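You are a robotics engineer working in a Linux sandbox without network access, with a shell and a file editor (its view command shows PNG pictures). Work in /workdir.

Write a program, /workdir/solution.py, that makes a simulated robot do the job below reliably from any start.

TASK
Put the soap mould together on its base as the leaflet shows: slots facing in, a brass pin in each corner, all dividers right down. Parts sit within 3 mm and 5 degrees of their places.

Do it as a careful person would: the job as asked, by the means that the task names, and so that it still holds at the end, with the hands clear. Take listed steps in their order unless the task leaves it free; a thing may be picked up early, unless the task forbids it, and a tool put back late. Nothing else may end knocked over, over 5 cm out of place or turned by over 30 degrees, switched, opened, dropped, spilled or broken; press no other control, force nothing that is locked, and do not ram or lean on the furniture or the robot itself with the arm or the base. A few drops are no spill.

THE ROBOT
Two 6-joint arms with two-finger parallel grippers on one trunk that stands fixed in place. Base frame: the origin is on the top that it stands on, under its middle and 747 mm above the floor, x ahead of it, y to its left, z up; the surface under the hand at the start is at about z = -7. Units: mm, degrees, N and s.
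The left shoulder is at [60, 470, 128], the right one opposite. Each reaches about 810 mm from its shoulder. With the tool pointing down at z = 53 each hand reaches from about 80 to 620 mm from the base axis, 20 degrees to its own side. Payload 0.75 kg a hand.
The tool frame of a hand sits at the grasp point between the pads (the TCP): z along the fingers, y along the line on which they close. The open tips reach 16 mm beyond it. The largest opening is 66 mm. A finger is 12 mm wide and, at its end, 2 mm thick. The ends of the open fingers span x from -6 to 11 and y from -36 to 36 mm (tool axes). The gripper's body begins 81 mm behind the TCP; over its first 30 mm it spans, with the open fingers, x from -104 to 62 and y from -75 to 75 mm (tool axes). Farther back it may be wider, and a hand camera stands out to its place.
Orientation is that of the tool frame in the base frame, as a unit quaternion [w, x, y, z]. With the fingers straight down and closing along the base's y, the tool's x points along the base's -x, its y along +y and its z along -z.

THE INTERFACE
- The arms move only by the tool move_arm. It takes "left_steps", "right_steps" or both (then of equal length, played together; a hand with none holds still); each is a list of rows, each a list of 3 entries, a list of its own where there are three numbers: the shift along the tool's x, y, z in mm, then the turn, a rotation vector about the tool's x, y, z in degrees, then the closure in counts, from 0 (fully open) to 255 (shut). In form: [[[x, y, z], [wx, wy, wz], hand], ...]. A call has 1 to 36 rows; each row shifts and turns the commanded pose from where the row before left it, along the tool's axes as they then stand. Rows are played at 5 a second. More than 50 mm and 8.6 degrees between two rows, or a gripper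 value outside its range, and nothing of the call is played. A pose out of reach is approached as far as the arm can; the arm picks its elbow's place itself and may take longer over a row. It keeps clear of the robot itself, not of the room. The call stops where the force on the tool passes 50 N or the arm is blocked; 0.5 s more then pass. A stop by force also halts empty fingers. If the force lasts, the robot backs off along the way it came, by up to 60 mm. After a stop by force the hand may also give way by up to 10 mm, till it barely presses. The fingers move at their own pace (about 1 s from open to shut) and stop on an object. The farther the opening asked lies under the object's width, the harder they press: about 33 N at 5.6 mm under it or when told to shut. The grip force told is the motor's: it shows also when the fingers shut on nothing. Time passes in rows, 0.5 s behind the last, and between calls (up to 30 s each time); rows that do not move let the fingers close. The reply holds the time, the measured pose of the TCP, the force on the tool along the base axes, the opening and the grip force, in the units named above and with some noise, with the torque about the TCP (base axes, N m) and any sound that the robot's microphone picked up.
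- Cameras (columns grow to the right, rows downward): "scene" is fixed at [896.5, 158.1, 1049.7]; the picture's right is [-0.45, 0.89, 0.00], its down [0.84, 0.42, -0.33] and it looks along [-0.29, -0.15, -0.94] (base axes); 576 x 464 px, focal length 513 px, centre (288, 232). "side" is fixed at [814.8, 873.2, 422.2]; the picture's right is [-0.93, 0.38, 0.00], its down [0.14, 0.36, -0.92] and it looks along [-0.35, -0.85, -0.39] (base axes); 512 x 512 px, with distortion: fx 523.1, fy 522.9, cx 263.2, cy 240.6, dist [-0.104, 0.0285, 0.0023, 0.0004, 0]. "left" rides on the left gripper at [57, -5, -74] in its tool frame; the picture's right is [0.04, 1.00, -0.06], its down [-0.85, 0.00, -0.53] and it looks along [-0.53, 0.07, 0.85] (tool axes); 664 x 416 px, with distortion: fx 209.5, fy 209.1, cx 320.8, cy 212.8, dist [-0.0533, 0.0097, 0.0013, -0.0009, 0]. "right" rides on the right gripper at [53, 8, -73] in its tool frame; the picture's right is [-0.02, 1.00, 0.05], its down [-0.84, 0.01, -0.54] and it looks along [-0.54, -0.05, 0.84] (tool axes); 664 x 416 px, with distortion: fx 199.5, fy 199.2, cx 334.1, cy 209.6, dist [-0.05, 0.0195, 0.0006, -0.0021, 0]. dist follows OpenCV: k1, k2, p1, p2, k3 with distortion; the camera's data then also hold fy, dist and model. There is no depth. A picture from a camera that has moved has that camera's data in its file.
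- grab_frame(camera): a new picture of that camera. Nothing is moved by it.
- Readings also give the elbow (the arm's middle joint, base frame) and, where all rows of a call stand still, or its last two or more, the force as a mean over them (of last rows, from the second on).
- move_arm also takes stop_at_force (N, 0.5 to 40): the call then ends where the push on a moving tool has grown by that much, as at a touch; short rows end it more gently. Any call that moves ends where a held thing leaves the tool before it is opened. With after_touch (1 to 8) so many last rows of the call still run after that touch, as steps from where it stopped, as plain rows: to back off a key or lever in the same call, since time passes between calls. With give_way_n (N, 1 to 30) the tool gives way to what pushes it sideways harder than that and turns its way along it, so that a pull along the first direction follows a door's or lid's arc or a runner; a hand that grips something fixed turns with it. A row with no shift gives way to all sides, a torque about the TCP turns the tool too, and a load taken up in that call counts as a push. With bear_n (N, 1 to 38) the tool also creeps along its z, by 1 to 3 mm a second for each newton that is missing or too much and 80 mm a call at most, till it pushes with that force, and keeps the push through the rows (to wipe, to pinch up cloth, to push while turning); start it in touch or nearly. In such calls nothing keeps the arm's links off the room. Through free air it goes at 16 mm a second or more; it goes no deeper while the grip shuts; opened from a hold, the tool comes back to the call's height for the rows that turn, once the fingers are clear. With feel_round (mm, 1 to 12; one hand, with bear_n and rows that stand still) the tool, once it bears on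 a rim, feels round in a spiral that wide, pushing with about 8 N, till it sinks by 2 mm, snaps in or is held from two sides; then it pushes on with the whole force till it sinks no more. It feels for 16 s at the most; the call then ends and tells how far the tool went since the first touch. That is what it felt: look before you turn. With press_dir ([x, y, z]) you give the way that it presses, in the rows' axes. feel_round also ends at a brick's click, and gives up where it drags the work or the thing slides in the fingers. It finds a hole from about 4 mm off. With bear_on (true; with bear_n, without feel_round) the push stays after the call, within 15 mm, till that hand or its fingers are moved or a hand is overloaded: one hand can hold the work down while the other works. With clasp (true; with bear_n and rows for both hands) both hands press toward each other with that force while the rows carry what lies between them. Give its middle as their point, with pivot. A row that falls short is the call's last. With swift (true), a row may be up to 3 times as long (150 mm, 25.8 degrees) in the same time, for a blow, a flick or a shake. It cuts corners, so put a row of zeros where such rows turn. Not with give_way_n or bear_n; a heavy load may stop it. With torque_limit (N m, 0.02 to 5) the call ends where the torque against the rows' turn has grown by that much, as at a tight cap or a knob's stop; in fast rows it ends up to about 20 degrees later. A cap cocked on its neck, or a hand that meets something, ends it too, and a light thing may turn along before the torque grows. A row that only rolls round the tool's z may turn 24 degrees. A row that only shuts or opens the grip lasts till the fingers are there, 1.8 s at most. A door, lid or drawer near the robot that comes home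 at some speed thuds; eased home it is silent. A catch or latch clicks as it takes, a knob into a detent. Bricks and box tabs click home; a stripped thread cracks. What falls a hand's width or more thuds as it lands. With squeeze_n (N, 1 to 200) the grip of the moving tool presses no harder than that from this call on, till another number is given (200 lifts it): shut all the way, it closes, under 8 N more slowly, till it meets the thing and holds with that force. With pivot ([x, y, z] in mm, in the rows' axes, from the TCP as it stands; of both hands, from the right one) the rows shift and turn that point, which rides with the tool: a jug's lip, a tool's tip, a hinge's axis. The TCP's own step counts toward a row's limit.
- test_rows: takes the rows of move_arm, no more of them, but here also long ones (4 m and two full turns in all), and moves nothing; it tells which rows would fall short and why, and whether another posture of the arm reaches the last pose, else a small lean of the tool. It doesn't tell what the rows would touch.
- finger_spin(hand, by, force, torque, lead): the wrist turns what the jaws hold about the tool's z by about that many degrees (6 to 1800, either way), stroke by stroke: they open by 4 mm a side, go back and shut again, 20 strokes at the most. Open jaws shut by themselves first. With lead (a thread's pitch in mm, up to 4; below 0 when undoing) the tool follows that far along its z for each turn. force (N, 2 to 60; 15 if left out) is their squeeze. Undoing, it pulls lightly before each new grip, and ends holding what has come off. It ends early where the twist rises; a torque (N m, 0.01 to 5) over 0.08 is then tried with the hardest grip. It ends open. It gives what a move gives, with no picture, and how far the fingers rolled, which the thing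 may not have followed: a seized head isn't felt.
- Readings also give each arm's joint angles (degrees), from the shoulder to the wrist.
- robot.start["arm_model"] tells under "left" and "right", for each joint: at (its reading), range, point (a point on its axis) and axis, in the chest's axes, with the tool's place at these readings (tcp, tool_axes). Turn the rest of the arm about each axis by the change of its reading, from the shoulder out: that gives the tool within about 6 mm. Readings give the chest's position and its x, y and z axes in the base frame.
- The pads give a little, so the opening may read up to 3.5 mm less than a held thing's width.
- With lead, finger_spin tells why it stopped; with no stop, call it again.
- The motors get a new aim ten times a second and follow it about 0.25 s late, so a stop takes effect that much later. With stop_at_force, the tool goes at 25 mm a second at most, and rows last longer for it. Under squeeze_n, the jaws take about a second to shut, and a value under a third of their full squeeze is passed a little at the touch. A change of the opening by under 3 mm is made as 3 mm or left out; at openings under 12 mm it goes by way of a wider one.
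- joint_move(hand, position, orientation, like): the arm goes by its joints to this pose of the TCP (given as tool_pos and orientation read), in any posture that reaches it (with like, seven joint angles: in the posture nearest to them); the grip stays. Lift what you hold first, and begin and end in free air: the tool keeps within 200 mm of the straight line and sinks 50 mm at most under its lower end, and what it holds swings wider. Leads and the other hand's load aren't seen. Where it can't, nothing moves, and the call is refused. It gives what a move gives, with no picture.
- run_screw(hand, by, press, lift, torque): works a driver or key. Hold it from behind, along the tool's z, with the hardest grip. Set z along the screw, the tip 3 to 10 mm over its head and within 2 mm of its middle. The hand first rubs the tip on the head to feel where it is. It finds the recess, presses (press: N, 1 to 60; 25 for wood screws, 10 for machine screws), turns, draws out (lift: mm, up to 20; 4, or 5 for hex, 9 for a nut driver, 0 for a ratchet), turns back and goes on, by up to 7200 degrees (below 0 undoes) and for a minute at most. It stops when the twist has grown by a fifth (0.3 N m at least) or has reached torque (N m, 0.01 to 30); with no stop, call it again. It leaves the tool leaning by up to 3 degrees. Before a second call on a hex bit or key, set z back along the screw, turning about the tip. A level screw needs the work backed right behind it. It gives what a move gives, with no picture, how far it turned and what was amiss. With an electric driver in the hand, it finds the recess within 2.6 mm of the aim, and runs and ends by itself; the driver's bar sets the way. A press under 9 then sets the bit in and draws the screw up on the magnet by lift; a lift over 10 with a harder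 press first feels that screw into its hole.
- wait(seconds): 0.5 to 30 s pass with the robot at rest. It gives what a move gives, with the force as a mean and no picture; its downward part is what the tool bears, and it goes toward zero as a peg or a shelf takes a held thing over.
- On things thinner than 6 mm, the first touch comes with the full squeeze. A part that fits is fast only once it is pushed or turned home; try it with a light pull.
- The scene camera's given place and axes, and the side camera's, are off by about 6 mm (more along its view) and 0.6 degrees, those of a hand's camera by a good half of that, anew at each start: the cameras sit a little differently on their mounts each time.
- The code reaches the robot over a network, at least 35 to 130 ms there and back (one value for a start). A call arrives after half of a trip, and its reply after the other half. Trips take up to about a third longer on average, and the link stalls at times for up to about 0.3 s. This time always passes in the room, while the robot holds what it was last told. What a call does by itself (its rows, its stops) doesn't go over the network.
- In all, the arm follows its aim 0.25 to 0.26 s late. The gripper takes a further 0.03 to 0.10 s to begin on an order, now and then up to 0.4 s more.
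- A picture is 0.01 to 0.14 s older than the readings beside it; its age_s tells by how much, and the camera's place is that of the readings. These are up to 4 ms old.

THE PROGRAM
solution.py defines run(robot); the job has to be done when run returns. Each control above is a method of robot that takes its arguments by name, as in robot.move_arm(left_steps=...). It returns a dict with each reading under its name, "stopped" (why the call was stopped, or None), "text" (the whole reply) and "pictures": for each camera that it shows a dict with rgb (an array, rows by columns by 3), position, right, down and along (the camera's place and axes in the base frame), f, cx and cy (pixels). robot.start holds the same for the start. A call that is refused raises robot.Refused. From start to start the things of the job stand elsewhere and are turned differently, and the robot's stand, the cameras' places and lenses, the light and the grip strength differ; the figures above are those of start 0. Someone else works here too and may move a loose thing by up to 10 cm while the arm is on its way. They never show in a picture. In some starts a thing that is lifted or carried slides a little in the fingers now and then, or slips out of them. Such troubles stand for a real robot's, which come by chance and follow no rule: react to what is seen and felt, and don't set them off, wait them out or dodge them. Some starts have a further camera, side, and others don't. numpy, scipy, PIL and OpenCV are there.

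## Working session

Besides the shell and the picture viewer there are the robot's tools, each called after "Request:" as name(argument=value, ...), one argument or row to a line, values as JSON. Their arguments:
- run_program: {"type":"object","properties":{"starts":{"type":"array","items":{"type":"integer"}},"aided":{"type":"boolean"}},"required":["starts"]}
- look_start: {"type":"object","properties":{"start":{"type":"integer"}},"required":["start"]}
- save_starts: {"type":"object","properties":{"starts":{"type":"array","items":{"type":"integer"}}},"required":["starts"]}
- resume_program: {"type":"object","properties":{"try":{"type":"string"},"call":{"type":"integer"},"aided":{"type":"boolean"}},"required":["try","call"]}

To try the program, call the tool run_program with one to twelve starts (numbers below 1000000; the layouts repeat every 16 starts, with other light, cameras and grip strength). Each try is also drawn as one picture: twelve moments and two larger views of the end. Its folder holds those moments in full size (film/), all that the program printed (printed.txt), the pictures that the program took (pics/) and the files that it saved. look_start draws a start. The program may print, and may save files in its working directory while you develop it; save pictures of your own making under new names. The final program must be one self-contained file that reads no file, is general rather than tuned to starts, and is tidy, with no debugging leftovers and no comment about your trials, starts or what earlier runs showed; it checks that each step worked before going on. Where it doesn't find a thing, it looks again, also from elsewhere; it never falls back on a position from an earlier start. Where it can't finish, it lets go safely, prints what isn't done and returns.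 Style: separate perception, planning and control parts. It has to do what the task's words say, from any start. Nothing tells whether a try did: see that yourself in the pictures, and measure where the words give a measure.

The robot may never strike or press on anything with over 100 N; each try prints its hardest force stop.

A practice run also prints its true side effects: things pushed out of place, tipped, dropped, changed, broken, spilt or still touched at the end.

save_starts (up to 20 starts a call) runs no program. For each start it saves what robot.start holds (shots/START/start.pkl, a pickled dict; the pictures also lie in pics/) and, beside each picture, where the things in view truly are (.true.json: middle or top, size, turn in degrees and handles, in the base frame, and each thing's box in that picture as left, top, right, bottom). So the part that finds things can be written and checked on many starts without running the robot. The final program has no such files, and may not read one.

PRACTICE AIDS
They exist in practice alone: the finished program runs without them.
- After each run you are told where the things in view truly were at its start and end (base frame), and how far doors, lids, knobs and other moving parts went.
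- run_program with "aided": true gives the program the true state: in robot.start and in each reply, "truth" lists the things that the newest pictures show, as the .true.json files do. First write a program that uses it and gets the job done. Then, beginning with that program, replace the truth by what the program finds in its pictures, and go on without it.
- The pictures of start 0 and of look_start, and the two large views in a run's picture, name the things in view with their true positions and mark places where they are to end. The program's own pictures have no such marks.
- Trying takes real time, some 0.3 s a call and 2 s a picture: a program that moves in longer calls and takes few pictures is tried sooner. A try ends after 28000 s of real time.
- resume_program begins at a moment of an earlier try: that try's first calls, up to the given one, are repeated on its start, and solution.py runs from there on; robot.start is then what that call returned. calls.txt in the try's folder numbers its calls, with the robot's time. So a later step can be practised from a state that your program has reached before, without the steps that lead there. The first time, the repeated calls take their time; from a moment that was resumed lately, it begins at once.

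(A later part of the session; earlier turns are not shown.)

```bash
cd /workdir; cat src/g_planning2.py
```

```text
# ======================================================================================================
# Planning: which hand takes which part how, and where it changes hands
# ======================================================================================================

HANDOVER_COST, DETOUR_COST = 1.6, 2.5
BACK_OFF = 60.0
SLACK = dict.fromkeys(SLABS, 14.0) | {PIN: 8.0}


def pinch(x, z, lean, flip, shallow=0.0):
    """The tool's pose in a part's frame, with the pads on its two faces at x and z."""
    return shift(x, 0, z) @ turn('y', lean) @ turn('z', flip) @ POINTING_DOWN @ move(-PAD - shallow * UP)


def symmetries(kind):
    return turn('z', np.arange(0, 360, 10) if kind == PIN else [0, 180] if kind in DIVIDERS else [0])


def opening_for(width, slack):
    return np.minimum(width + slack, FULL_OPENING)


def resemblance(poses, pose):
    return np.exp(-length((poses - pose)[..., :3, :] / (0.5, 0.5, 0.5, 10)).sum(-1) / 2)


def backed_off(grasps, distance=BACK_OFF):
    """Grasp poses drawn back from the part, along the fingers and somewhat more across the part."""
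    return move(-distance * unit(grasps[..., :3, 2] * (0.5, 1, 1))) @ grasps


@dataclass
class Grasps:
    """Ways to hold a part: tool poses in its frame, widths, costs, and extra costs for seating it so."""

    poses: np.ndarray
    widths: np.ndarray
    costs: np.ndarray
    seating: np.ndarray

    def __getitem__(self, index):
        return Grasps(self.poses[index], self.widths[index], self.costs[index], self.seating[index])

    def clash(self, other):
        """For each pair of grasps, the cost of two hands having them at once."""
        mine, theirs = (apply(g.poses, HAND_BALLS[:, :3]).astype(np.float32) for g in (self, other))
        room = np.array([gap((hand, HAND_BALLS[:, 3]), (theirs, HAND_BALLS[:, 3])) for hand in mine])
        return np.where(room < 14, np.inf, np.clip(1 - room / 40, 0, 1))


def grasp_families(kind, scale):
    """Groups of grasps: poses, the width, the cost and the cost of seating."""
    def sweep(low, high, step=10):
        leans = np.arange(low, high + 1, step)
        return combinations(np.unique(np.r_[leans, -leans]), (0, 180))

    if kind == PIN:
        lean, flip = sweep(0, 120)
        blind = np.interp(lean * np.where(flip, -1, 1), (-80, -70, 10, 20, 50, 60), (2.5, 0, 0, 0.4, 0.4, 0))
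        for shallow in (0, 3):
            yield (pinch(0, HEAD_MIDDLE * scale, lean, flip, shallow), 2 * HEAD_RADIUS * scale, 0.2 * shallow,
                   (lean / 70) ** 2 + blind)
            for z in (14, 28, 42):
                yield pinch(0, z * scale, *sweep(60, 165, 15), shallow + 0.5), 5.6 * scale, 0.2 + 0.1 * shallow, np.inf
        endwise = pinch(0, HEAD_MIDDLE * scale, 90, np.array([90, 270]), 7.1 + 2.8 * scale)
        yield endwise, (PIN_TOP - PIN_NECK) * scale, 1.5, np.inf
        return
    _, half, top = np.multiply(SLABS[kind], scale)
    spots = {LONG_WALL: [(0, 31, 0), (45, 31, 0.6)], SHORT_WALL: [(13, 31, 0), (42, 31, 0.5)],
             LONG_DIVIDER: [(0, 29, 0), (45, 29, 0.4), (88, 29, 1.3)],
             CROSS_DIVIDER: [(0, 48, 0), (38, 31, 0.6)]}[kind]
    lean, flip = sweep(0, 60)
    for x, z, cost in sorted({(k * x * scale, z * scale, cost) for x, z, cost in spots for k in (1, -1)}):
        yield pinch(x, z, lean, flip), 2 * half, cost, (lean / 70) ** 2
        for roll in (90, -90):
            edgewise = pinch(x, 0, *sweep(0, 66, 22), shallow=max(0, 7 - half))
            yield shift(z=top / 2) @ turn('x', roll) @ edgewise, top, 1 + cost, np.inf


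def all_grasps(kind, world):
    """The grasps in which the hand touches the part with its pads alone."""
    rows = [(poses, *(np.broadcast_to(value, len(poses)) for value in rest))
            for poses, *rest in grasp_families(kind, world.scale)]
    grasps = Grasps(*(np.concatenate(column) for column in zip(*rows)))
    room = np.array([[world.shapes[kind].distance(apply(pose, points)).min() for points in hand_points(round(w + 5))]
                     for pose, w in zip(grasps.poses, grasps.widths)])
    return grasps[(room > (1, 8)).all(1)]


def approach_costs(arm, tools, widths, slack, terrain, lift):
    """The cost of coming straight down to each of these tool poses, with the fingers so much wider."""
    costs = reach(arm, tools, lift, terrain) + np.where(tools[..., 2, 2] < -0.25, 0, np.inf)
    for width in np.unique(widths):
        chosen = np.isfinite(costs) & (widths == width)
        crowding = partial(terrain.crowding, width=width, opening=opening_for(width, slack))
        costs[chosen] += in_batches(crowding, tools[chosen], 200)
    return costs


class Transfers:
    """The ways in which one kind of part can get from where it lies into its seats."""

    def __init__(self, kind, world, arms):
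        self.kind, self.world, self.arms = kind, world, arms
        self.grasps, self.turns = all_grasps(kind, world), symmetries(kind)
        self.lift, self.overshoot = ENTRY[kind] * world.scale + 14, shift(z=-6 * (kind in DIVIDERS))
        x, z, yaw, pitch, roll = combinations((390, 450), (170, 220), np.arange(0, 360, 20),
                                              (-70, -35, 0, 35, 70), (-90, -45, 0, 45, 90))
        self.meetings = (shift(x, 0, world.table + z) @ turn('z', yaw) @ turn('y', pitch) @ turn('x', roll)
                         @ move(-world.shapes[kind].centre))
        self.meeting_costs = z / 1000 + (kind != PIN) * ((pitch / 100) ** 2 + (roll / 150) ** 2)
        self.skyline = Terrain(world.table + 95, world.of_kind(LEAFLET))
        self.offers = [self.offer_costs(arm, self.grasps) for arm in arms]
        chances = np.exp(-10 * self.offers[0]).T @ np.exp(-10 * self.offers[1])
        with np.errstate(divide='ignore'):
            passing = HANDOVER_COST + self.grasps.clash(self.grasps) - np.minimum(np.log(chances) / 10, 0)
        self.passing = [passing, passing.T]

    def offer_costs(self, arm, grasps):
        """For each meeting place and grasp, the cost of a hand being there and backing off."""
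        def at(meetings):
            near, far = (arm.linkage.joints(meetings[:, None] @ g) for g in (grasps.poses, backed_off(grasps.poses)))
            costs = strain(near) + strain(far) + np.where(np.abs(near - far).max(-1) < 30, 0, np.inf)
            easy = np.isfinite(costs)
            centres, radii = balls(arm, near[easy])
            costs[easy] += np.where(self.skyline.headroom(centres - np.outer(radii, UP), 45) > 10, 0, np.inf)
            return costs

        return in_batches(at, self.meetings, 100) + self.meeting_costs[:, None] / 2

    def pick_costs(self, arm, part, terrain):
        """For each of the part's symmetries and each grasp, the cost of picking it up."""
        tools = part.pose @ self.turns[:, None] @ self.grasps.poses
        slant = angle_between(tools[..., :3, 2], -UP)
        askew = np.abs(90 - angle_between(tools[..., :3, 1], UP))
        costs = approach_costs(arm, tools, self.grasps.widths, SLACK[self.kind], terrain, 35)
        return costs + self.grasps.costs + (slant / 80) ** 2 + (askew / 35) ** 2

    def seat_costs(self, arm, grasps, seats, terrain):
        """For each seat, symmetry and grasp, the cost of putting the part in."""
        places = np.array([seat.pose for seat in seats])
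        tools = self.overshoot @ places[:, None, None] @ self.turns[:, None] @ grasps.poses
        able = np.isfinite(grasps.seating)
        costs = np.full(tools.shape[:3], np.inf)
        costs[..., able] = approach_costs(arm, tools[:, :, able], grasps.widths[able], 8, terrain, self.lift)
        return 1.5 * costs + grasps.seating

    def to_go(self, final):
        """For each hand and grasp, the least cost up to the end, by way of up to three handovers."""
        costs = final
        for _ in range(3):
            costs = [np.minimum(final[k], (self.passing[k] + self.grasps.costs + costs[1 - k]).min(1)) for k in (0, 1)]
        return costs

    def to_hold(self, part, terrain):
        """For each hand and grasp, the least cost of coming to hold a part so."""
        picked = costs = [self.pick_costs(arm, part, terrain).min(0) for arm in self.arms]
        for _ in range(2):
            costs = [np.minimum(picked[k], (self.passing[k] + costs[1 - k]).min(1) + self.grasps.costs) for k in (0, 1)]
        return costs

    def remaining(self, seats, given_up=()):
        """The costs up to the end and the obstacles. A grasp that barely does, or was given up before, costs more."""
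        terrain, final = surroundings(self.world, *self.world.loose(self.kind), *[seat.occupant for seat in seats]), []
        for arm in self.arms:
            costs = np.sort(self.seat_costs(arm, self.grasps, seats, terrain), 1)
            doubt = sum(2 * resemblance(self.grasps.poses, pose) for holder, pose in given_up if holder is arm)
            final.append(np.minimum(costs[:, 2 if self.kind == PIN else 0], costs[:, 0] + 3).min(0) + doubt)
        return self.to_go(final), terrain

    def laying_costs(self):
        """For each grasp, the cost of leaving the part on the table."""
        if self.kind != PIN:
            return np.minimum(self.grasps.seating, 3)
        slant = np.abs(angle_between(self.grasps.poses[:, :3, 2], UP) - 90)
        return np.where(slant < 45, (slant / 45) ** 2, np.inf)

    def best_pick(self, parts, seats, obstacles=None):
        """The cheapest way to pick up one of these parts for one of these seats, or for putting it down again."""
        onward = self.remaining(seats)[0] if seats else [self.laying_costs()] * 2
        options = []
        for part in parts:
            terrain = Terrain(self.world.table, [body for body in obstacles or self.world.bodies if body is not part])
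            for arm, rest in zip(self.arms, onward):
                costs = self.pick_costs(arm, part, terrain) + rest
                for failed in part.failed_picks:
                    costs += 1.5 * resemblance(part.pose @ self.turns[:, None] @ self.grasps.poses, failed)
                k, g = np.unravel_index(costs.argmin(), costs.shape)
                options.append(Pick(costs[k, g], arm, part, self.turns[k], self.grasps[g]))
        return min(options, key=lambda option: option.cost)

    def next_move(self, arm, seats):
        """What to do with the part in a hand: seat it, or pass it to the other hand."""
        other = 1 - self.arms.index(arm)
        held = replace(arm.grasp, poses=inverse(arm.load.local))[None]
        onward, terrain = self.remaining(seats, arm.load.given_up)
        direct = np.min([self.seat_costs(arm, replace(held, poses=shift(z=short) @ held.poses), seats, terrain)[..., 0]
                         + short / 3 for short in (0, 2.5)], 0)
        passing = (self.offer_costs(arm, held) + self.offers[other] + held.clash(self.grasps)
                   + HANDOVER_COST + self.grasps.costs + onward[other])
        for index in np.argsort(passing, axis=None)[:60]:
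            m, g = np.unravel_index(index, passing.shape)
            if passing[m, g] >= direct.min():
                break
            taker, grasp = self.arms[other], self.grasps[g]
            giving = arm.linkage.joints(self.meetings[m] @ held.poses[0])
            taking = taker.linkage.joints(self.meetings[m] @ grasp.poses)
            waiting = self.meetings[m] @ backed_off(grasp.poses)
            if (gap(balls(arm, giving), balls(taker, taking)) > 13
                    and route(taker, waiting, terrain, loaded_balls(arm, giving))[1] > 15):
                return Handover(arm, taker, self.meetings[m], grasp)
        s, k = np.unravel_index(direct.argmin(), direct.shape)
        return Seating(arm, seats[s], self.turns[k]) if np.isfinite(direct[s, k]) else None


Pick = namedtuple('Pick', 'cost arm part turn grasp')
Handover = namedtuple('Handover', 'giver taker meeting grasp')
Seating = namedtuple('Seating', 'arm seat turn')


def next_pick(world, transfers, kind):
    """The pick that does most for a kind of part: of one for its seat or a better place, or of what is in its way."""
    parts, seats = world.loose(kind), world.free_seats(kind)
    for choice, limit in ((list(filter(world.precarious, parts)), 3 * DETOUR_COST), (parts, DETOUR_COST)):
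        if choice and (plan := transfers[kind].best_pick(choice, seats)).cost < limit:
            return plan
    options = [(plan.cost, plan)]
    for part in [part for part in parts if part.moves < 2]:
        plan = transfers[kind].best_pick([part], [])
        options.append((plan.cost + DETOUR_COST + HANDOVER_COST + 3 * (kind != PIN), plan))
    clearing = [transfers[slab.kind].best_pick([slab], []) for slab in world.loose(*SLABS) if slab.kind != kind]
    clearing = {plan.part: plan for plan in clearing if np.isfinite(plan.cost) and plan.part.moves < 2}
    unhindered = transfers[kind].best_pick(parts, seats, [body for body in world.bodies if body not in clearing])
    hand = apply(unhindered.part.pose @ unhindered.turn @ unhindered.grasp.poses, HAND_BALLS[:, :3])
    for slab, plan in clearing.items():
        room = np.min(slab.shape.distance(apply(inverse(slab.pose), hand)) - HAND_BALLS[:, 3])
        if room < 25:
            options.append((unhindered.cost + DETOUR_COST + 1 + plan.cost / 10 + room / 20, plan))
    return min(options, key=lambda option: option[0])[1]


def walled_in(world, base_pose):
    """The obstacles that will be there once the walls stand on the base in this pose."""
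    return world.of_kind(WALL_BOARD, PIN_BOARD, LEAFLET) + [Node(BASE, base_pose, world.base.shape)] + [
        Node(seat.kind, base_pose @ seat.local, world.shapes[seat.kind]) for seat in world.seats if seat.kind in WALLS]


def early_pick(world, transfer, base_pose):
    """The pick of a pin that the walls would put out of reach, if there is one."""
    for pin in [pin for pin in world.loose(PIN) if not pin.moves and not leaning(pin, 1)]:
        now, later = (transfer.best_pick([pin], [], bodies) for bodies in (world.bodies, walled_in(world, base_pose)))
        if now.cost + DETOUR_COST < later.cost:
            return now
    return None


def pushing_place(seat, arms):
    """An arm, the seat and the tool's pose on the part, for pressing it down near its higher end; or None."""
    part, world = seat.occupant, seat.world
    half, _, top = SLABS.get(seat.kind, (0, 0, PIN_TOP))
    higher = np.sign(part.pose[2, 0]) * min(half, 45)
    lean, bearing, roll = combinations((0, 12, 24, 36, 48), np.arange(0, 360, 20), (90, 270))
    touches = (shift(higher * world.scale, 0, top * world.scale) @ turn('z', bearing) @ turn('y', lean)
               @ turn('z', roll - bearing) @ POINTING_DOWN @ shift(-PAD[0], 0, -FINGERTIP))
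    terrain = surroundings(world, part)
    costs = [approach_costs(arm, part.pose @ touches, 0 * lean, 0, terrain, 35) + lean / 30 for arm in arms]
    a, k = np.unravel_index(np.argmin(costs), np.shape(costs))
    return (arms[a], seat, touches[k]) if np.isfinite(costs[a][k]) else None


def resting_poses(part, scale):
    """How a held part can be left on a level face at the origin: the best way first, and last just as it hangs."""
    corners = apply(POINTING_DOWN @ part.local, part.shape.corners)
    foot = np.r_[corners[:, :2].mean(0), min(corners[:, 2].min(), -FINGERTIP)]
    hanging = turn('z', [0, 180]) @ move(-foot) @ POINTING_DOWN @ part.local
    if part.kind == PIN:
        lying = shift(-PIN_TOP / 2 * scale, 0, 2.4 * scale) @ turn('y', 83)
        return [lying @ turn('z', np.arange(0, 360, 30)), hanging]
    upright, flat = postures(part.kind, scale)
    return [upright.poses, flat.poses[0] @ turn('z', [0, 180]), hanging]


def free_spot(arm, world, transfer):
    """A clear place on the table, between the things and the robot, for leaving the held part on; or None."""
    part = arm.load
    obstacles = [body for body in world.of_kind(*SEATS) if body is not part] + walled_in(world, world.base.pose)
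    terrain = Terrain(world.table, obstacles)
    x, y, yaw = combinations(np.arange(220, 700, 20), np.arange(-650, 650, 20), np.arange(0, 360, 30))
    spots = shift(x, y, world.table) @ turn('z', yaw)
    feet = apply(spots, np.outer(np.linspace(-0.5, 0.5, 9), (np.max(part.shape.high - part.shape.low), 0, 0)) + UP)
    outside = world.outside(feet).max(1)
    from_robot = np.min([length(feet - foot).min(1) for foot in (*SHOULDERS, np.zeros(3))], 0)
    costs = outside.clip(0) / 60 + sum(0.4 * (terrain.headroom(feet, margin) < 0) for margin in (45, 60))
    for pin in world.loose(PIN):
        costs += np.clip(2 - length(feet - pin.centre).min(1) / 60, 0, 2)
    clear = (outside < 70) & (from_robot > 170) & (terrain.headroom(feet, 32) > 0)
    for rests in resting_poses(part, world.scale):
        poses = (spots[clear, None] @ rests).reshape(-1, 4, 4)
        tools, widths = poses @ inverse(part.local), np.full(len(poses), arm.grasp.widths)
        total = np.repeat(costs[clear], len(rests)) + approach_costs(arm, tools, widths, 14, terrain, 50)
        total += np.abs(tools[:, 2, 1]) + 2 * (terrain.headroom(apply(tools, HAND_BALLS[7:, :3]), 60) < 0)
        if np.isfinite(total).any():
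            good = distinct(np.repeat(spots[clear], len(rests), 0), total.min() + 1 - total, 8, 30)
            choices = [Body(part.kind, pose, part.shape) for pose in poses[good]]
            return transfer.best_pick(choices, world.free_seats(part.kind), obstacles).part.pose
    return None


# ======================================================================================================
# Planning: drawing the base and the pin board into reach
# ======================================================================================================

MOST_SHIFT, MOST_TURN, GYRATION = 40.0, 22.0, 120.0
Drag = namedtuple('Drag', 'arm stand grasp width poses')


def dragged(pose, grasps, pulls):
    """The poses that a thing on the table runs through when a point of it is pulled along a straight line."""
    poses = [np.broadcast_to(pose, grasps.shape)]
    for _ in range(5):
        lever = np.cross(UP, (poses[-1] @ grasps - poses[-1])[:, :3, 3])
        swing = np.sum(lever * pulls / 5, 1) / (GYRATION ** 2 + length(lever) ** 2)
        poses.append(move(pulls / 5 - lever * swing[:, None]) @ poses[-1] @ turn('z', np.degrees(swing)))
    return np.stack(poses[1:], 1)


def has_room(stand, poses, terrain, margin):
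    """Whether the base or a board is clear of other things in each of these poses."""
    edges = stand.shape.edge_points[0]
    footprint = edges[edges[:, 2] < stand.shape.low[2] + 3][::3]
    return in_batches(lambda batch: terrain.headroom(apply(batch, footprint), margin) > 0, poses, 200)


def board_drag(world, arms):
    """The drag, by a pair of its clips, that brings the pin board's far end closest to an arm; or None."""
    board, scale = world.pin_board, world.scale
    arm = min(arms, key=lambda arm: length(arm.linkage.shoulder - board.centre))
    x, y, lean, flip, bearing, share = combinations(*CLIPS, (-20, 0, 20), (0, 180), range(120, 241, 15), (0.6, 0.8, 1))
    grasps, width = shift(x * scale, y * scale) @ turn('z', 90) @ pinch(0, 10, lean, flip), 16 * scale
    paths = dragged(board.pose, grasps, (board.pose @ turn('z', bearing))[:, :3, 0] * share[:, None] * MOST_SHIFT)
    ends, others = paths[:, -1], surroundings(world, board, *world.on_board, *world.of_kind(PIN))
    costs = (approach_costs(arm, board.pose @ grasps, np.full(len(x), width), 11, surroundings(world, board), 30)
             + reach(arm, ends @ grasps, 30, others) + np.where(has_room(board, ends, others, 3), 0, np.inf)
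             + length(apply(ends, PIN_STOCK.mean(0)) - arm.linkage.shoulder) / 8 + np.abs(lean) / 50 + x / 100)
    k = costs.argmin()
    return Drag(arm, board, grasps[k], width, paths[k]) if np.isfinite(costs[k]) and not board.moves else None


class BaseMover:
    """Finds the pose, close to the base's own, in which the seats are easiest to reach, and drags toward it."""

    OUT_OF_REACH = 25.0

    def __init__(self, world, arms, transfers, home):
        self.world, self.arms, self.home = world, arms, home
        self.terrain = surroundings(world, *world.mould, *[arm.load for arm in arms])
        self.options, built = [], world.mould
        for transfer in transfers:
            seats = world.free_seats(transfer.kind)
            self.options += [self.seat_options(transfer, seat, holding, Terrain(world.table, built))
                             for holding in [self.holding_costs(transfer)] for seat in seats]
            built += [Node(seat.kind, seat.pose, world.shapes[seat.kind]) for seat in seats]
        for self.most_shift in (MOST_SHIFT, 75.0, 120.0):
            self.target = self.best_pose()
            if self.seat_costs(self.target[None]).max(initial=0) < self.OUT_OF_REACH:
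                break

    def holding_costs(self, transfer):
        parts = self.world.loose(transfer.kind)
        costs = [transfer.to_hold(part, surroundings(self.world, *parts)) for part in parts]
        return np.min(costs + [np.full((2, len(transfer.grasps.poses)), 6)], 0)

    @staticmethod
    def seat_options(transfer, seat, holding, terrain):
        """The tool poses, in the base's frame, that fill a seat, their costs for each arm, and the lift."""
        able = np.isfinite(transfer.grasps.seating)
        grasps, turns = transfer.grasps[able], transfer.turns[::3 if seat.kind == PIN else 1]
        tools = seat.local @ turns[:, None] @ grasps.poses
        width = grasps.widths[0]
        crowding = terrain.crowding(transfer.overshoot @ seat.world.base.pose @ tools, width, width + 8)
        costs = 1.5 * crowding + grasps.seating + holding[:, None, able]
        return tools[np.isfinite(crowding)], costs[:, np.isfinite(crowding)], transfer.lift

    def seat_costs(self, poses):
        """For each free seat and each pose of the base, the cost of filling the seat."""
        return np.reshape([[(1.5 * reach(arm, poses[:, None] @ tools, lift, self.terrain) + cost).min(
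            1, initial=self.OUT_OF_REACH) for arm, cost in zip(self.arms, costs)]
            for tools, costs, lift in self.options], (-1, 2, len(poses))).min(1)

    def costs(self, poses):
        return in_batches(lambda batch: self.seat_costs(batch).sum(0), poses, 40)

    def distance(self, poses, pose):
        turned = np.radians(wrap(heading(poses) - heading(pose)))
        return np.hypot(length((poses - pose)[..., :2, 3]), GYRATION * turned)

    def excess(self, poses):
        """How much of the allowed shift or turn is used up."""
        return np.maximum(length((poses - self.home)[..., :2, 3]) / self.most_shift,
                          np.abs(wrap(heading(poses) - heading(self.home))) / MOST_TURN)

    def clear(self, poses, margin):
        return has_room(self.world.base, poses, self.terrain, margin)

    def best_pose(self):
        steps = np.linspace(-0.97, 0.97, 9)
        x, y, yaw = combinations(steps * self.most_shift, steps * self.most_shift, steps * MOST_TURN)
        poses = shift(x, y) @ self.home @ turn('z', yaw)
        poses = poses[(self.excess(poses) <= 1) & (x <= 10) & (self.clear(poses, 8) | (self.excess(poses) < 0.01))]
        nearness = np.exp(-(self.distance(poses[:, None], poses) / 11) ** 2)
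        return poses[(nearness @ self.costs(poses) / nearness.sum(1) + self.distance(poses, self.home) / 60).argmin()]

    def good_enough(self):
        now, best = self.costs(np.array([self.world.base.pose, self.target]))
        return self.excess(self.world.base.pose) < 1.08 and now < best + 2.5

    def next_drag(self):
        """The drag, by the base's rim, that comes closest to the target; or None."""
        base, scale = self.world.base.pose, self.world.scale
        side, along, lean, flip = combinations(range(4), np.linspace(-1, 1, 9), (-35, -20, 0, 20, 35), (0, 180))
        grasps = (turn('z', 90 * side) @ shift(0, np.where(side % 2, 135.5, 88.5) * scale)
                  @ pinch(along * np.where(side % 2, 66, 115) * scale, 7 + np.abs(lean) / 25, lean, flip))
        best, least = None, self.distance(base, self.target) - 2
        terrain = surroundings(self.world, self.world.base, *[arm.load for arm in self.arms])
        for arm in [arm for arm in self.arms if not arm.load]:
            costs = 8 * approach_costs(arm, base @ grasps, np.full(len(grasps), 11), 11, terrain, 30)
            g, x, y = combinations(np.flatnonzero(np.isfinite(costs)), *[np.arange(-15, 16, 7.5)] * 2)
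            paths = dragged(base, grasps[g], (self.target @ grasps[g] - base @ grasps[g])[:, :3, 3] * (1, 1, 0)
                            + np.c_[x, y, 0 * x])
            ends = paths[:, -1]
            costs = (costs[g] + np.abs(lean[g]) / 12 + 8 * reach(arm, ends @ grasps[g], 30, self.terrain)
                     + self.distance(ends, self.target) + 60 * np.maximum(self.excess(ends) - 1, 0)
                     + 3 * np.sum(~self.clear(paths, 2), 1))
            if costs.min(initial=np.inf) < least:
                k = costs.argmin()
                least, best = costs[k], Drag(arm, self.world.base, grasps[g[k]], 10 * scale, paths[k])
        return best
```

```bash
cd /workdir; cat src/g_planning.py src/f_world.py
```

```text
# ======================================================================================================
# Planning: reach, obstacles, routes and viewpoints
# ======================================================================================================

ARM_RADIUS = 35
JOINT_RANGE = np.array([(-150, 150), (-90, 64), (33, 165), (-165, 165), (13, 120), (-168, 168)])


def strain(joints):
    """Zero for an easy posture, rising toward the joints' limits and infinite beyond them."""
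    room = np.minimum(joints - JOINT_RANGE[:, 0], JOINT_RANGE[:, 1] - joints)
    return np.where((room < 0).any(-1), np.inf, (np.clip(1 - room / 12, 0, 1) ** 2).sum(-1))


def reach(arm, tools, lift, terrain):
    """The strain of working at these tool poses and of rising straight from them, with the arm clear of things."""
    low, high = arm.linkage.joints(tools), arm.linkage.joints(shift(z=lift) @ tools)
    costs = np.where(np.abs(high - low).max(-1) < 50, (strain(low) + strain(high)) / 2, np.inf)
    room = terrain.headroom(underside(arm, low[np.isfinite(costs)]), ARM_RADIUS)
    costs[np.isfinite(costs)] += np.where(room < 0, np.inf, np.clip(1 - room / 20, 0, 1))
    return costs


@cache
def hand_points(width):
    """Points on a hand: dense ones on the fingers, sparse ones on the rest."""
    fingers = whole_fingers(width)
    fine, coarse = skin(fingers, 3.0), skin(fingers, 7.0)
    return np.vstack([fine[fine[:, 2] > -14], coarse[coarse[:, 2] <= -14]]), skin(palm_solids(), 16.0)


def underside(arm, joints):
    """Points under the upper arm and the forearm."""
    places = np.stack([f[..., :3, 3] for f in arm.linkage.frames(joints)[1:4]], -2)
    return np.concatenate(np.linspace(places[..., :2, :], places[..., 1:, :], 12)[3:], -2) - ARM_RADIUS * UP


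def slices(corners, count):
    """A solid cut across into so many."""
    return [np.vstack(pair) for pair in itertools.pairwise(np.linspace(*np.split(corners, 2), count + 1))]


class Terrain:
    """How high the obstacles reach over each square millimetre of the table."""

    CORNER, SIZE = np.array([-50, -800]), np.array([950, 1600])
    TRUNK = Node('trunk', np.eye(4), Shape([box((-60, 40), (-200, 200), (0, 900), BLACK)]))

    def __init__(self, table, bodies):
        self.table = table
        self.maps = {0: np.full(self.SIZE[::-1], table, np.float32)}
        solids = [piece for body in (self.TRUNK, *bodies) for corners in body.shape.solids
                  for piece in slices(apply(body.pose, corners), 6 if body.kind == PIN else 1)]
        for corners in sorted(solids, key=lambda c: c[:, 2].max()):
            outline = cv2.convexHull(((corners[:, :2] - self.CORNER) * 16).astype(np.int32))
            cv2.fillConvexPoly(self.maps[0], outline, float(max(corners[:, 2].max(), table)), shift=4)

    def headroom(self, points, margin):
        """The least height of each set of points over the obstacles within a margin of them."""
        if margin not in self.maps:
            disc = cv2.getStructuringElement(cv2.MORPH_ELLIPSE, (2 * margin + 1, 2 * margin + 1))
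            self.maps[margin] = cv2.dilate(self.maps[0], disc)
        cells = np.clip(points[..., :2] - self.CORNER + 0.5, 0, self.SIZE - 1).astype(int)
        return (points[..., 2] - self.maps[margin][cells[..., 1], cells[..., 0]]).min(-1)

    def crowding(self, tools, width, opening):
        """Zero where a hand has room to come down and shut, more where it is tight, infinite where not."""
        fingers, palm = (apply(tools, points) for points in hand_points(round(opening)))
        shut = apply(tools, fingertip_shape(round(width + 2)).corners)
        touching = np.maximum(-self.headroom(fingers, 0), 0)
        blocked = (touching > 3.5) | (self.headroom(shut, 0) < -0.7) | (self.headroom(palm, 7) < 4)
        tight = (touching / 4 + sum(0.4 * (self.headroom(fingers, margin) < -2) for margin in (1, 2, 4))
                 + 0.5 * (self.headroom(palm, 15) < 12))
        return np.where(blocked, np.inf, tight)


def surroundings(world, *ignored):
    return Terrain(world.table, [body for body in world.bodies if body not in ignored])


def swept_points(arm, joints):
    """Points on the arm, its hand and what it holds."""
    points = [p[::3] for p in hand_points(FULL_OPENING)] + [hand_points(0)[0][::9]]
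    if arm.load is not None:
        points.append(apply(arm.load.local, arm.load.shape.edge_points[0][::8]))
    line = underside(arm, joints)
    sides = ARM_RADIUS * np.array([(0, 0, 0), (1, 0, 0), (-1, 0, 0), (0, 1, 0), (0, -1, 0)])
    return np.concatenate([apply(arm.linkage.tool(joints), np.vstack(points)), *(line + side for side in sides)], -2)


def raised(arm, joints, level):
    """The posture with hand and load above a level, drawn in as far as the arm's length requires."""
    tool = shift(z=max(0, level - swept_points(arm, joints)[:, 2].min())) @ arm.linkage.tool(joints)
    wrist = arm.linkage.wrist(tool)
    excess = max(0, length(wrist[:2]) - np.sqrt(max(595 ** 2 - wrist[2] ** 2, 0)))
    found = arm.linkage.joints(shift(*(-excess * unit(wrist[:2]))) @ tool)
    return np.clip(joints + np.clip(wrap(found - joints), -50, 50), *JOINT_RANGE.T)


def balls(arm, joints):
    """Centres and radii of balls that cover an arm and its hand."""
    frames = arm.linkage.frames(joints)
    forearm = np.moveaxis(np.linspace(frames[2][..., :3, 3], frames[3][..., :3, 3], 7), 0, -2)
    return np.concatenate([apply(frames[5], HAND_BALLS[:, :3]), forearm], -2), np.r_[HAND_BALLS[:, 3], [42] * 7]


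def loaded_balls(arm, joints):
    """Balls that also cover what the hand holds."""
    centres, radii = balls(arm, joints)
    if arm.load is None:
        return centres, radii
    load = apply(arm.linkage.tool(joints) @ arm.load.local, arm.load.shape.edge_points[0][::12])
    return np.concatenate([centres, load], -2), np.r_[radii, [4] * load.shape[-2]]


def gap(first, second):
    """The least distance between two sets of balls."""
    (a, r), (b, s) = first, second
    return (length(a[..., :, None, :] - b[..., None, :, :]) - r[:, None] - s).min((-1, -2))


def route(arm, goal, terrain, other):
    """Postures that lead to a tool pose, over all obstacles and past the other arm's balls; and the room left."""
    start, end = arm.joints, arm.linkage.joints(goal)
    best, most = None, -np.inf
    for level in (0, 120, 160, 200, 250, 310):
        a, b = (raised(arm, joints, terrain.table + level) for joints in (start, end))
        across = np.linspace(a, b, 40)
        whole = np.vstack([np.linspace(start, a, 6), across, np.linspace(b, end, 6)])
        room = min(terrain.headroom(swept_points(arm, across), 15).min(),
                   gap(loaded_balls(arm, whole), other).min() + 5)
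        if room > most + 3:
            best, most = [a, b, end], room
        if room > min(25, 5 + np.abs(end - start).max()):
            break
    return best, most


def parked(arm):
    return move(arm.linkage.shoulder) @ turn('z', 35 * arm.outward) @ shift(260, 0, 70) @ POINTING_DOWN


def overlooks(arm):
    """Poses high over the table, for looking before anything on it is known."""
    swings = turn('z', np.array([-15, -55]) * arm.outward)
    return move(arm.linkage.shoulder) @ swings @ shift(300, 0, 215) @ POINTING_DOWN


def viewpoints(arm, target, terrain, distances, slants, dip=22):
    """Tool poses, well clear of everything, whose camera sees a target above the fingertips."""
    distance, slant, bearing, roll = combinations(distances, slants, np.arange(0, 360, 20), np.arange(0, 360, 30))
    cameras = (move(target) @ turn('z', bearing) @ turn('y', slant) @ shift(z=distance) @ turn('z', roll)
               @ POINTING_DOWN @ turn('x', -dip))
    tools = cameras @ inverse(arm.mount)
    joints = arm.linkage.joints(tools)
    sight = np.moveaxis(np.linspace(target, cameras[:, :3, 3], 16), 0, 1)
    easy = (strain(joints) < 0.6) & (terrain.headroom(sight[:, 7:], 15) > -15)
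    tools, joints = tools[easy], joints[easy]
    return tools[terrain.headroom(swept_points(arm, joints), 25) > 22]


def varied(arm, tools, traits, count):
    """So many of these poses, as unlike in their traits as can be, in a short tour."""
    chosen = [int(length(traits - np.median(traits, 0)).argmin())] if len(tools) else []
    while len(chosen) < min(count, len(tools)):
        chosen.append(int(length(traits[:, None] - traits[chosen]).min(1).argmax()))
    return sorted(tools[chosen], key=lambda tool: arm.linkage.joints(tool)[5] * np.sign(1e-3 - arm.joints[5]))


def calibration_poses(arm, target, terrain, count):
    """Views of a target in postures that differ in every joint."""
    for distance, slants in ((235, (0, 15, 30, 42)), (320, (15, 30, 42, 52))):
        tools = viewpoints(arm, target, terrain, [distance], slants)
        if len(tools) > 6 * count:
            break
    return varied(arm, tools, arm.linkage.joints(tools) * (2, 2, 1.5, 1, 1.5, 0.5), count)


def search_poses(arm, target, terrain, count):
    """Views of a target from several sides, as steep as the arm's reach allows."""
    for distance, slants in ((220, (0, 12, 24)), (240, (12, 24, 36)), (300, (24, 36, 48)), (400, (36, 48, 58))):
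        tools = viewpoints(arm, target, terrain, [distance], slants)
        if len(tools) > 12 * count:
            break
    return varied(arm, tools, np.hstack([(tools @ arm.mount)[:, :3, 3], 20 * tools[:, :3, 1]]), count)


def lookouts(watcher, worker, seat, terrain, bearing):
    """Poses, the best first, for watching a hand fill a seat, at a bearing from the line on which it closes."""
    part = worker.load
    over = seat.pose @ shift(z=ENTRY[part.kind])
    target = apply(over, (0, 0, 12))
    tools = viewpoints(watcher, target, terrain, (150, 190, 240, 300, 380), (30, 42, 54, 66), 14)
    joints, eyes = watcher.linkage.joints(tools), (tools @ watcher.mount)[:, :3, 3]
    working = [loaded_balls(worker, worker.linkage.joints(pose @ inverse(part.local)))
               for pose in (over, seat.pose, over @ shift(z=35))]
    room = np.min([gap(balls(watcher, joints), other) for other in working], 0)
    centres, radii = (a[:len(HAND_BALLS) + 7] for a in working[0])
    sight = apply(over, seat.ends * (1, 1, 0)) - eyes[:, None]
    offsets = centres - eyes[:, None, None]
    along = np.minimum(np.sum(offsets * unit(sight)[:, :, None], -1), length(sight)[..., None])
    hidden = (length(offsets - along[..., None] * unit(sight)[:, :, None]) < radii + 8).any(-1).mean(-1)
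    askew = angle_between((eyes - target)[:, :2], worker.tool.pose[:2, 1]) - bearing
    slant, roll = angle_between(eyes - target, UP), np.abs(joints[:, 5] - watcher.joints[5])
    costs = (length(eyes - target) / 110 + 1.6 * np.sin(np.radians(askew)) ** 2 + 3 * hidden + strain(joints)
             + ((slant - 55) / 30) ** 2 + (slant > 60) * (part.kind in DIVIDERS) + roll / 400)
    return [tools[k] for k in np.argsort(costs) if room[k] > 35]

# ======================================================================================================
# Perception: what is where
# ======================================================================================================


class Trouble(Exception):
    """Something is not as it was expected to be."""


class Body(Node):
    """A thing on the table, with what has happened to it so far."""

    def __init__(self, kind, pose, shape):
        super().__init__(kind, pose, shape)
        self.failed_picks, self.given_up, self.alarms, self.moves = [], [], 0, 0

    def confirm(self, evidence, needed):
        """Raises the alarm where the thing is hardly seen. Each alarm that proves false lowers the bar."""
        if evidence < needed * 0.6 ** self.alarms:
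            self.alarms += 1
            raise Trouble(f'the {self.kind} is not seen where it should be')


Misfit = namedtuple('Misfit', 'beside above turned')
TOLERANCE = Misfit(3.0, 3.0, 5.0)
USUAL_TABLE = -6.0


class Seat:
    """The place of one part on the base."""

    def __init__(self, world, kind, place):
        self.world, self.kind, self.place = world, kind, place
        self.tries = self.repairs = 0

    @property
    def local(self):
        return move(np.multiply(self.place[:3], self.world.scale)) @ turn('z', self.place[3])

    @property
    def pose(self):
        return self.world.base.pose @ self.local

    @property
    def ends(self):
        """Two points at the far ends of the part, in its frame."""
        half = SLABS[self.kind][0] if self.kind in SLABS else 0
        return np.array([(-half, 0, 20), (half, 0, 20 if half else PIN_TOP)]) * self.world.scale

    def relative(self, body):
        """A part's pose in the seat's frame, leaving out the turns that make no difference."""
        pose = inverse(self.pose) @ body.pose
        period = 360 if self.kind in WALLS else 180 if self.kind in DIVIDERS else 0.01
        return pose @ turn('z', wrap(heading(pose), period) - heading(pose))

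    def misfit(self, body):
        """How far a part's worse end is beside and above its place, and how far the part is turned."""
        pose = self.relative(body)
        offsets = apply(pose, self.ends) - self.ends
        return Misfit(length(offsets[:, :2]).max(), offsets[:, 2].max(), length(to_twist(pose)[3:]))

    @property
    def occupant(self):
        """The part that has entered this seat, whether it is right down or not."""
        for body in self.world.of_kind(self.kind):
            beside, above, turned = self.misfit(body)
            if body.parent in (None, self.world.base) and beside < 6 and above < ENTRY[self.kind] - 3 and turned < 10:
                return body
        return None

    @property
    def faulty(self):
        """Whether the part in this seat is not right in its place."""
        return self.occupant is not None and np.greater(self.misfit(self.occupant), TOLERANCE).any()

    @property
    def guides(self):
        return [seat for seat in self.world.seats if seat.kind == GUIDE[self.kind] and seat.occupant]

    def mating_pose(self):
        """The seat's pose, shifted along with the parts that guide into it."""
        guides = self.guides
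        if not guides:
            return self.pose
        ends = self.ends * (1, 1, 0) + ENTRY[self.kind] * self.world.scale * UP
        moved = []
        for end in apply(self.pose, ends):
            guide = min(guides, key=lambda seat: length(seat.pose[:3, 3] - end))
            moved.append(apply(inverse(self.pose) @ guide.occupant.pose @ inverse(guide.pose), end))
        x, y, _ = moved[1] - moved[0]
        return self.pose @ shift(*np.mean(moved, 0)[:2]) @ turn('z', np.degrees(np.arctan2(y, x)))


class World:
    """All that is known about the things on the table."""

    def __init__(self):
        self.table, self.scale, self.shapes = USUAL_TABLE, 1.0, make_shapes(1.0)
        self.bodies = []
        self.seats = [Seat(self, kind, place) for kind, places in SEATS.items() for place in places]

    def add(self, kind, pose):
        self.bodies.append(Body(kind, pose, self.shapes[kind]))
        return self.bodies[-1]

    def of_kind(self, *kinds):
        return [body for body in self.bodies if body.kind in kinds]

    @property
    def base(self):
        return self.of_kind(BASE)[0]

    @property
    def stands(self):
        return self.of_kind(BASE, WALL_BOARD, PIN_BOARD)

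    @property
    def pin_board(self):
        return self.of_kind(PIN_BOARD)[0]

    @property
    def on_board(self):
        """The parts that rest on the pin board."""
        board = self.pin_board
        return [part for part in self.loose(*SEATS)
                if (np.abs(apply(inverse(board.pose), part.centre)) < board.shape.high)[:2].all()]

    @property
    def pin_stock(self):
        return apply(self.pin_board.pose, (70, 0, 0))

    @property
    def pin_holes(self):
        return self.pin_board.pose @ move(PIN_STOCK * self.scale)

    @property
    def mould(self):
        return [self.base] + [part for seat in self.seats if (part := seat.occupant)]

    def outside(self, points):
        """How far points are beyond the stretch of the table that the robot, the base and the boards stand on."""
        known = np.vstack([apply(body.pose, body.shape.corners) for body in self.stands] + [SHOULDERS])
        planes = ConvexHull(known[:, :2]).equations
        return (points[..., :2] @ planes[:, :2].T + planes[:, 2]).max(-1)

    def precarious(self, part):
        """Whether a part is a pin that stands up outside the board's holes, where a jolt may topple it."""
        holes = self.pin_holes[:, :3, 3]
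        return part.kind == PIN and part.pose[2, 2] > 0.7 and length(holes - part.pose[:3, 3]).min() > 6

    def free_seats(self, kind):
        return [seat for seat in self.seats if seat.kind == kind and not seat.occupant]

    def missing(self, kind):
        return (len(SEATS[kind]) if kind in SEATS else 1) - len(self.of_kind(kind))

    def loose(self, *kinds):
        mould = self.mould
        return [body for body in self.of_kind(*kinds) if body not in mould]

    def resize(self, scale):
        self.scale, self.shapes = scale, make_shapes(scale)
        for body in self.bodies:
            body.shape = self.shapes[body.kind]
```

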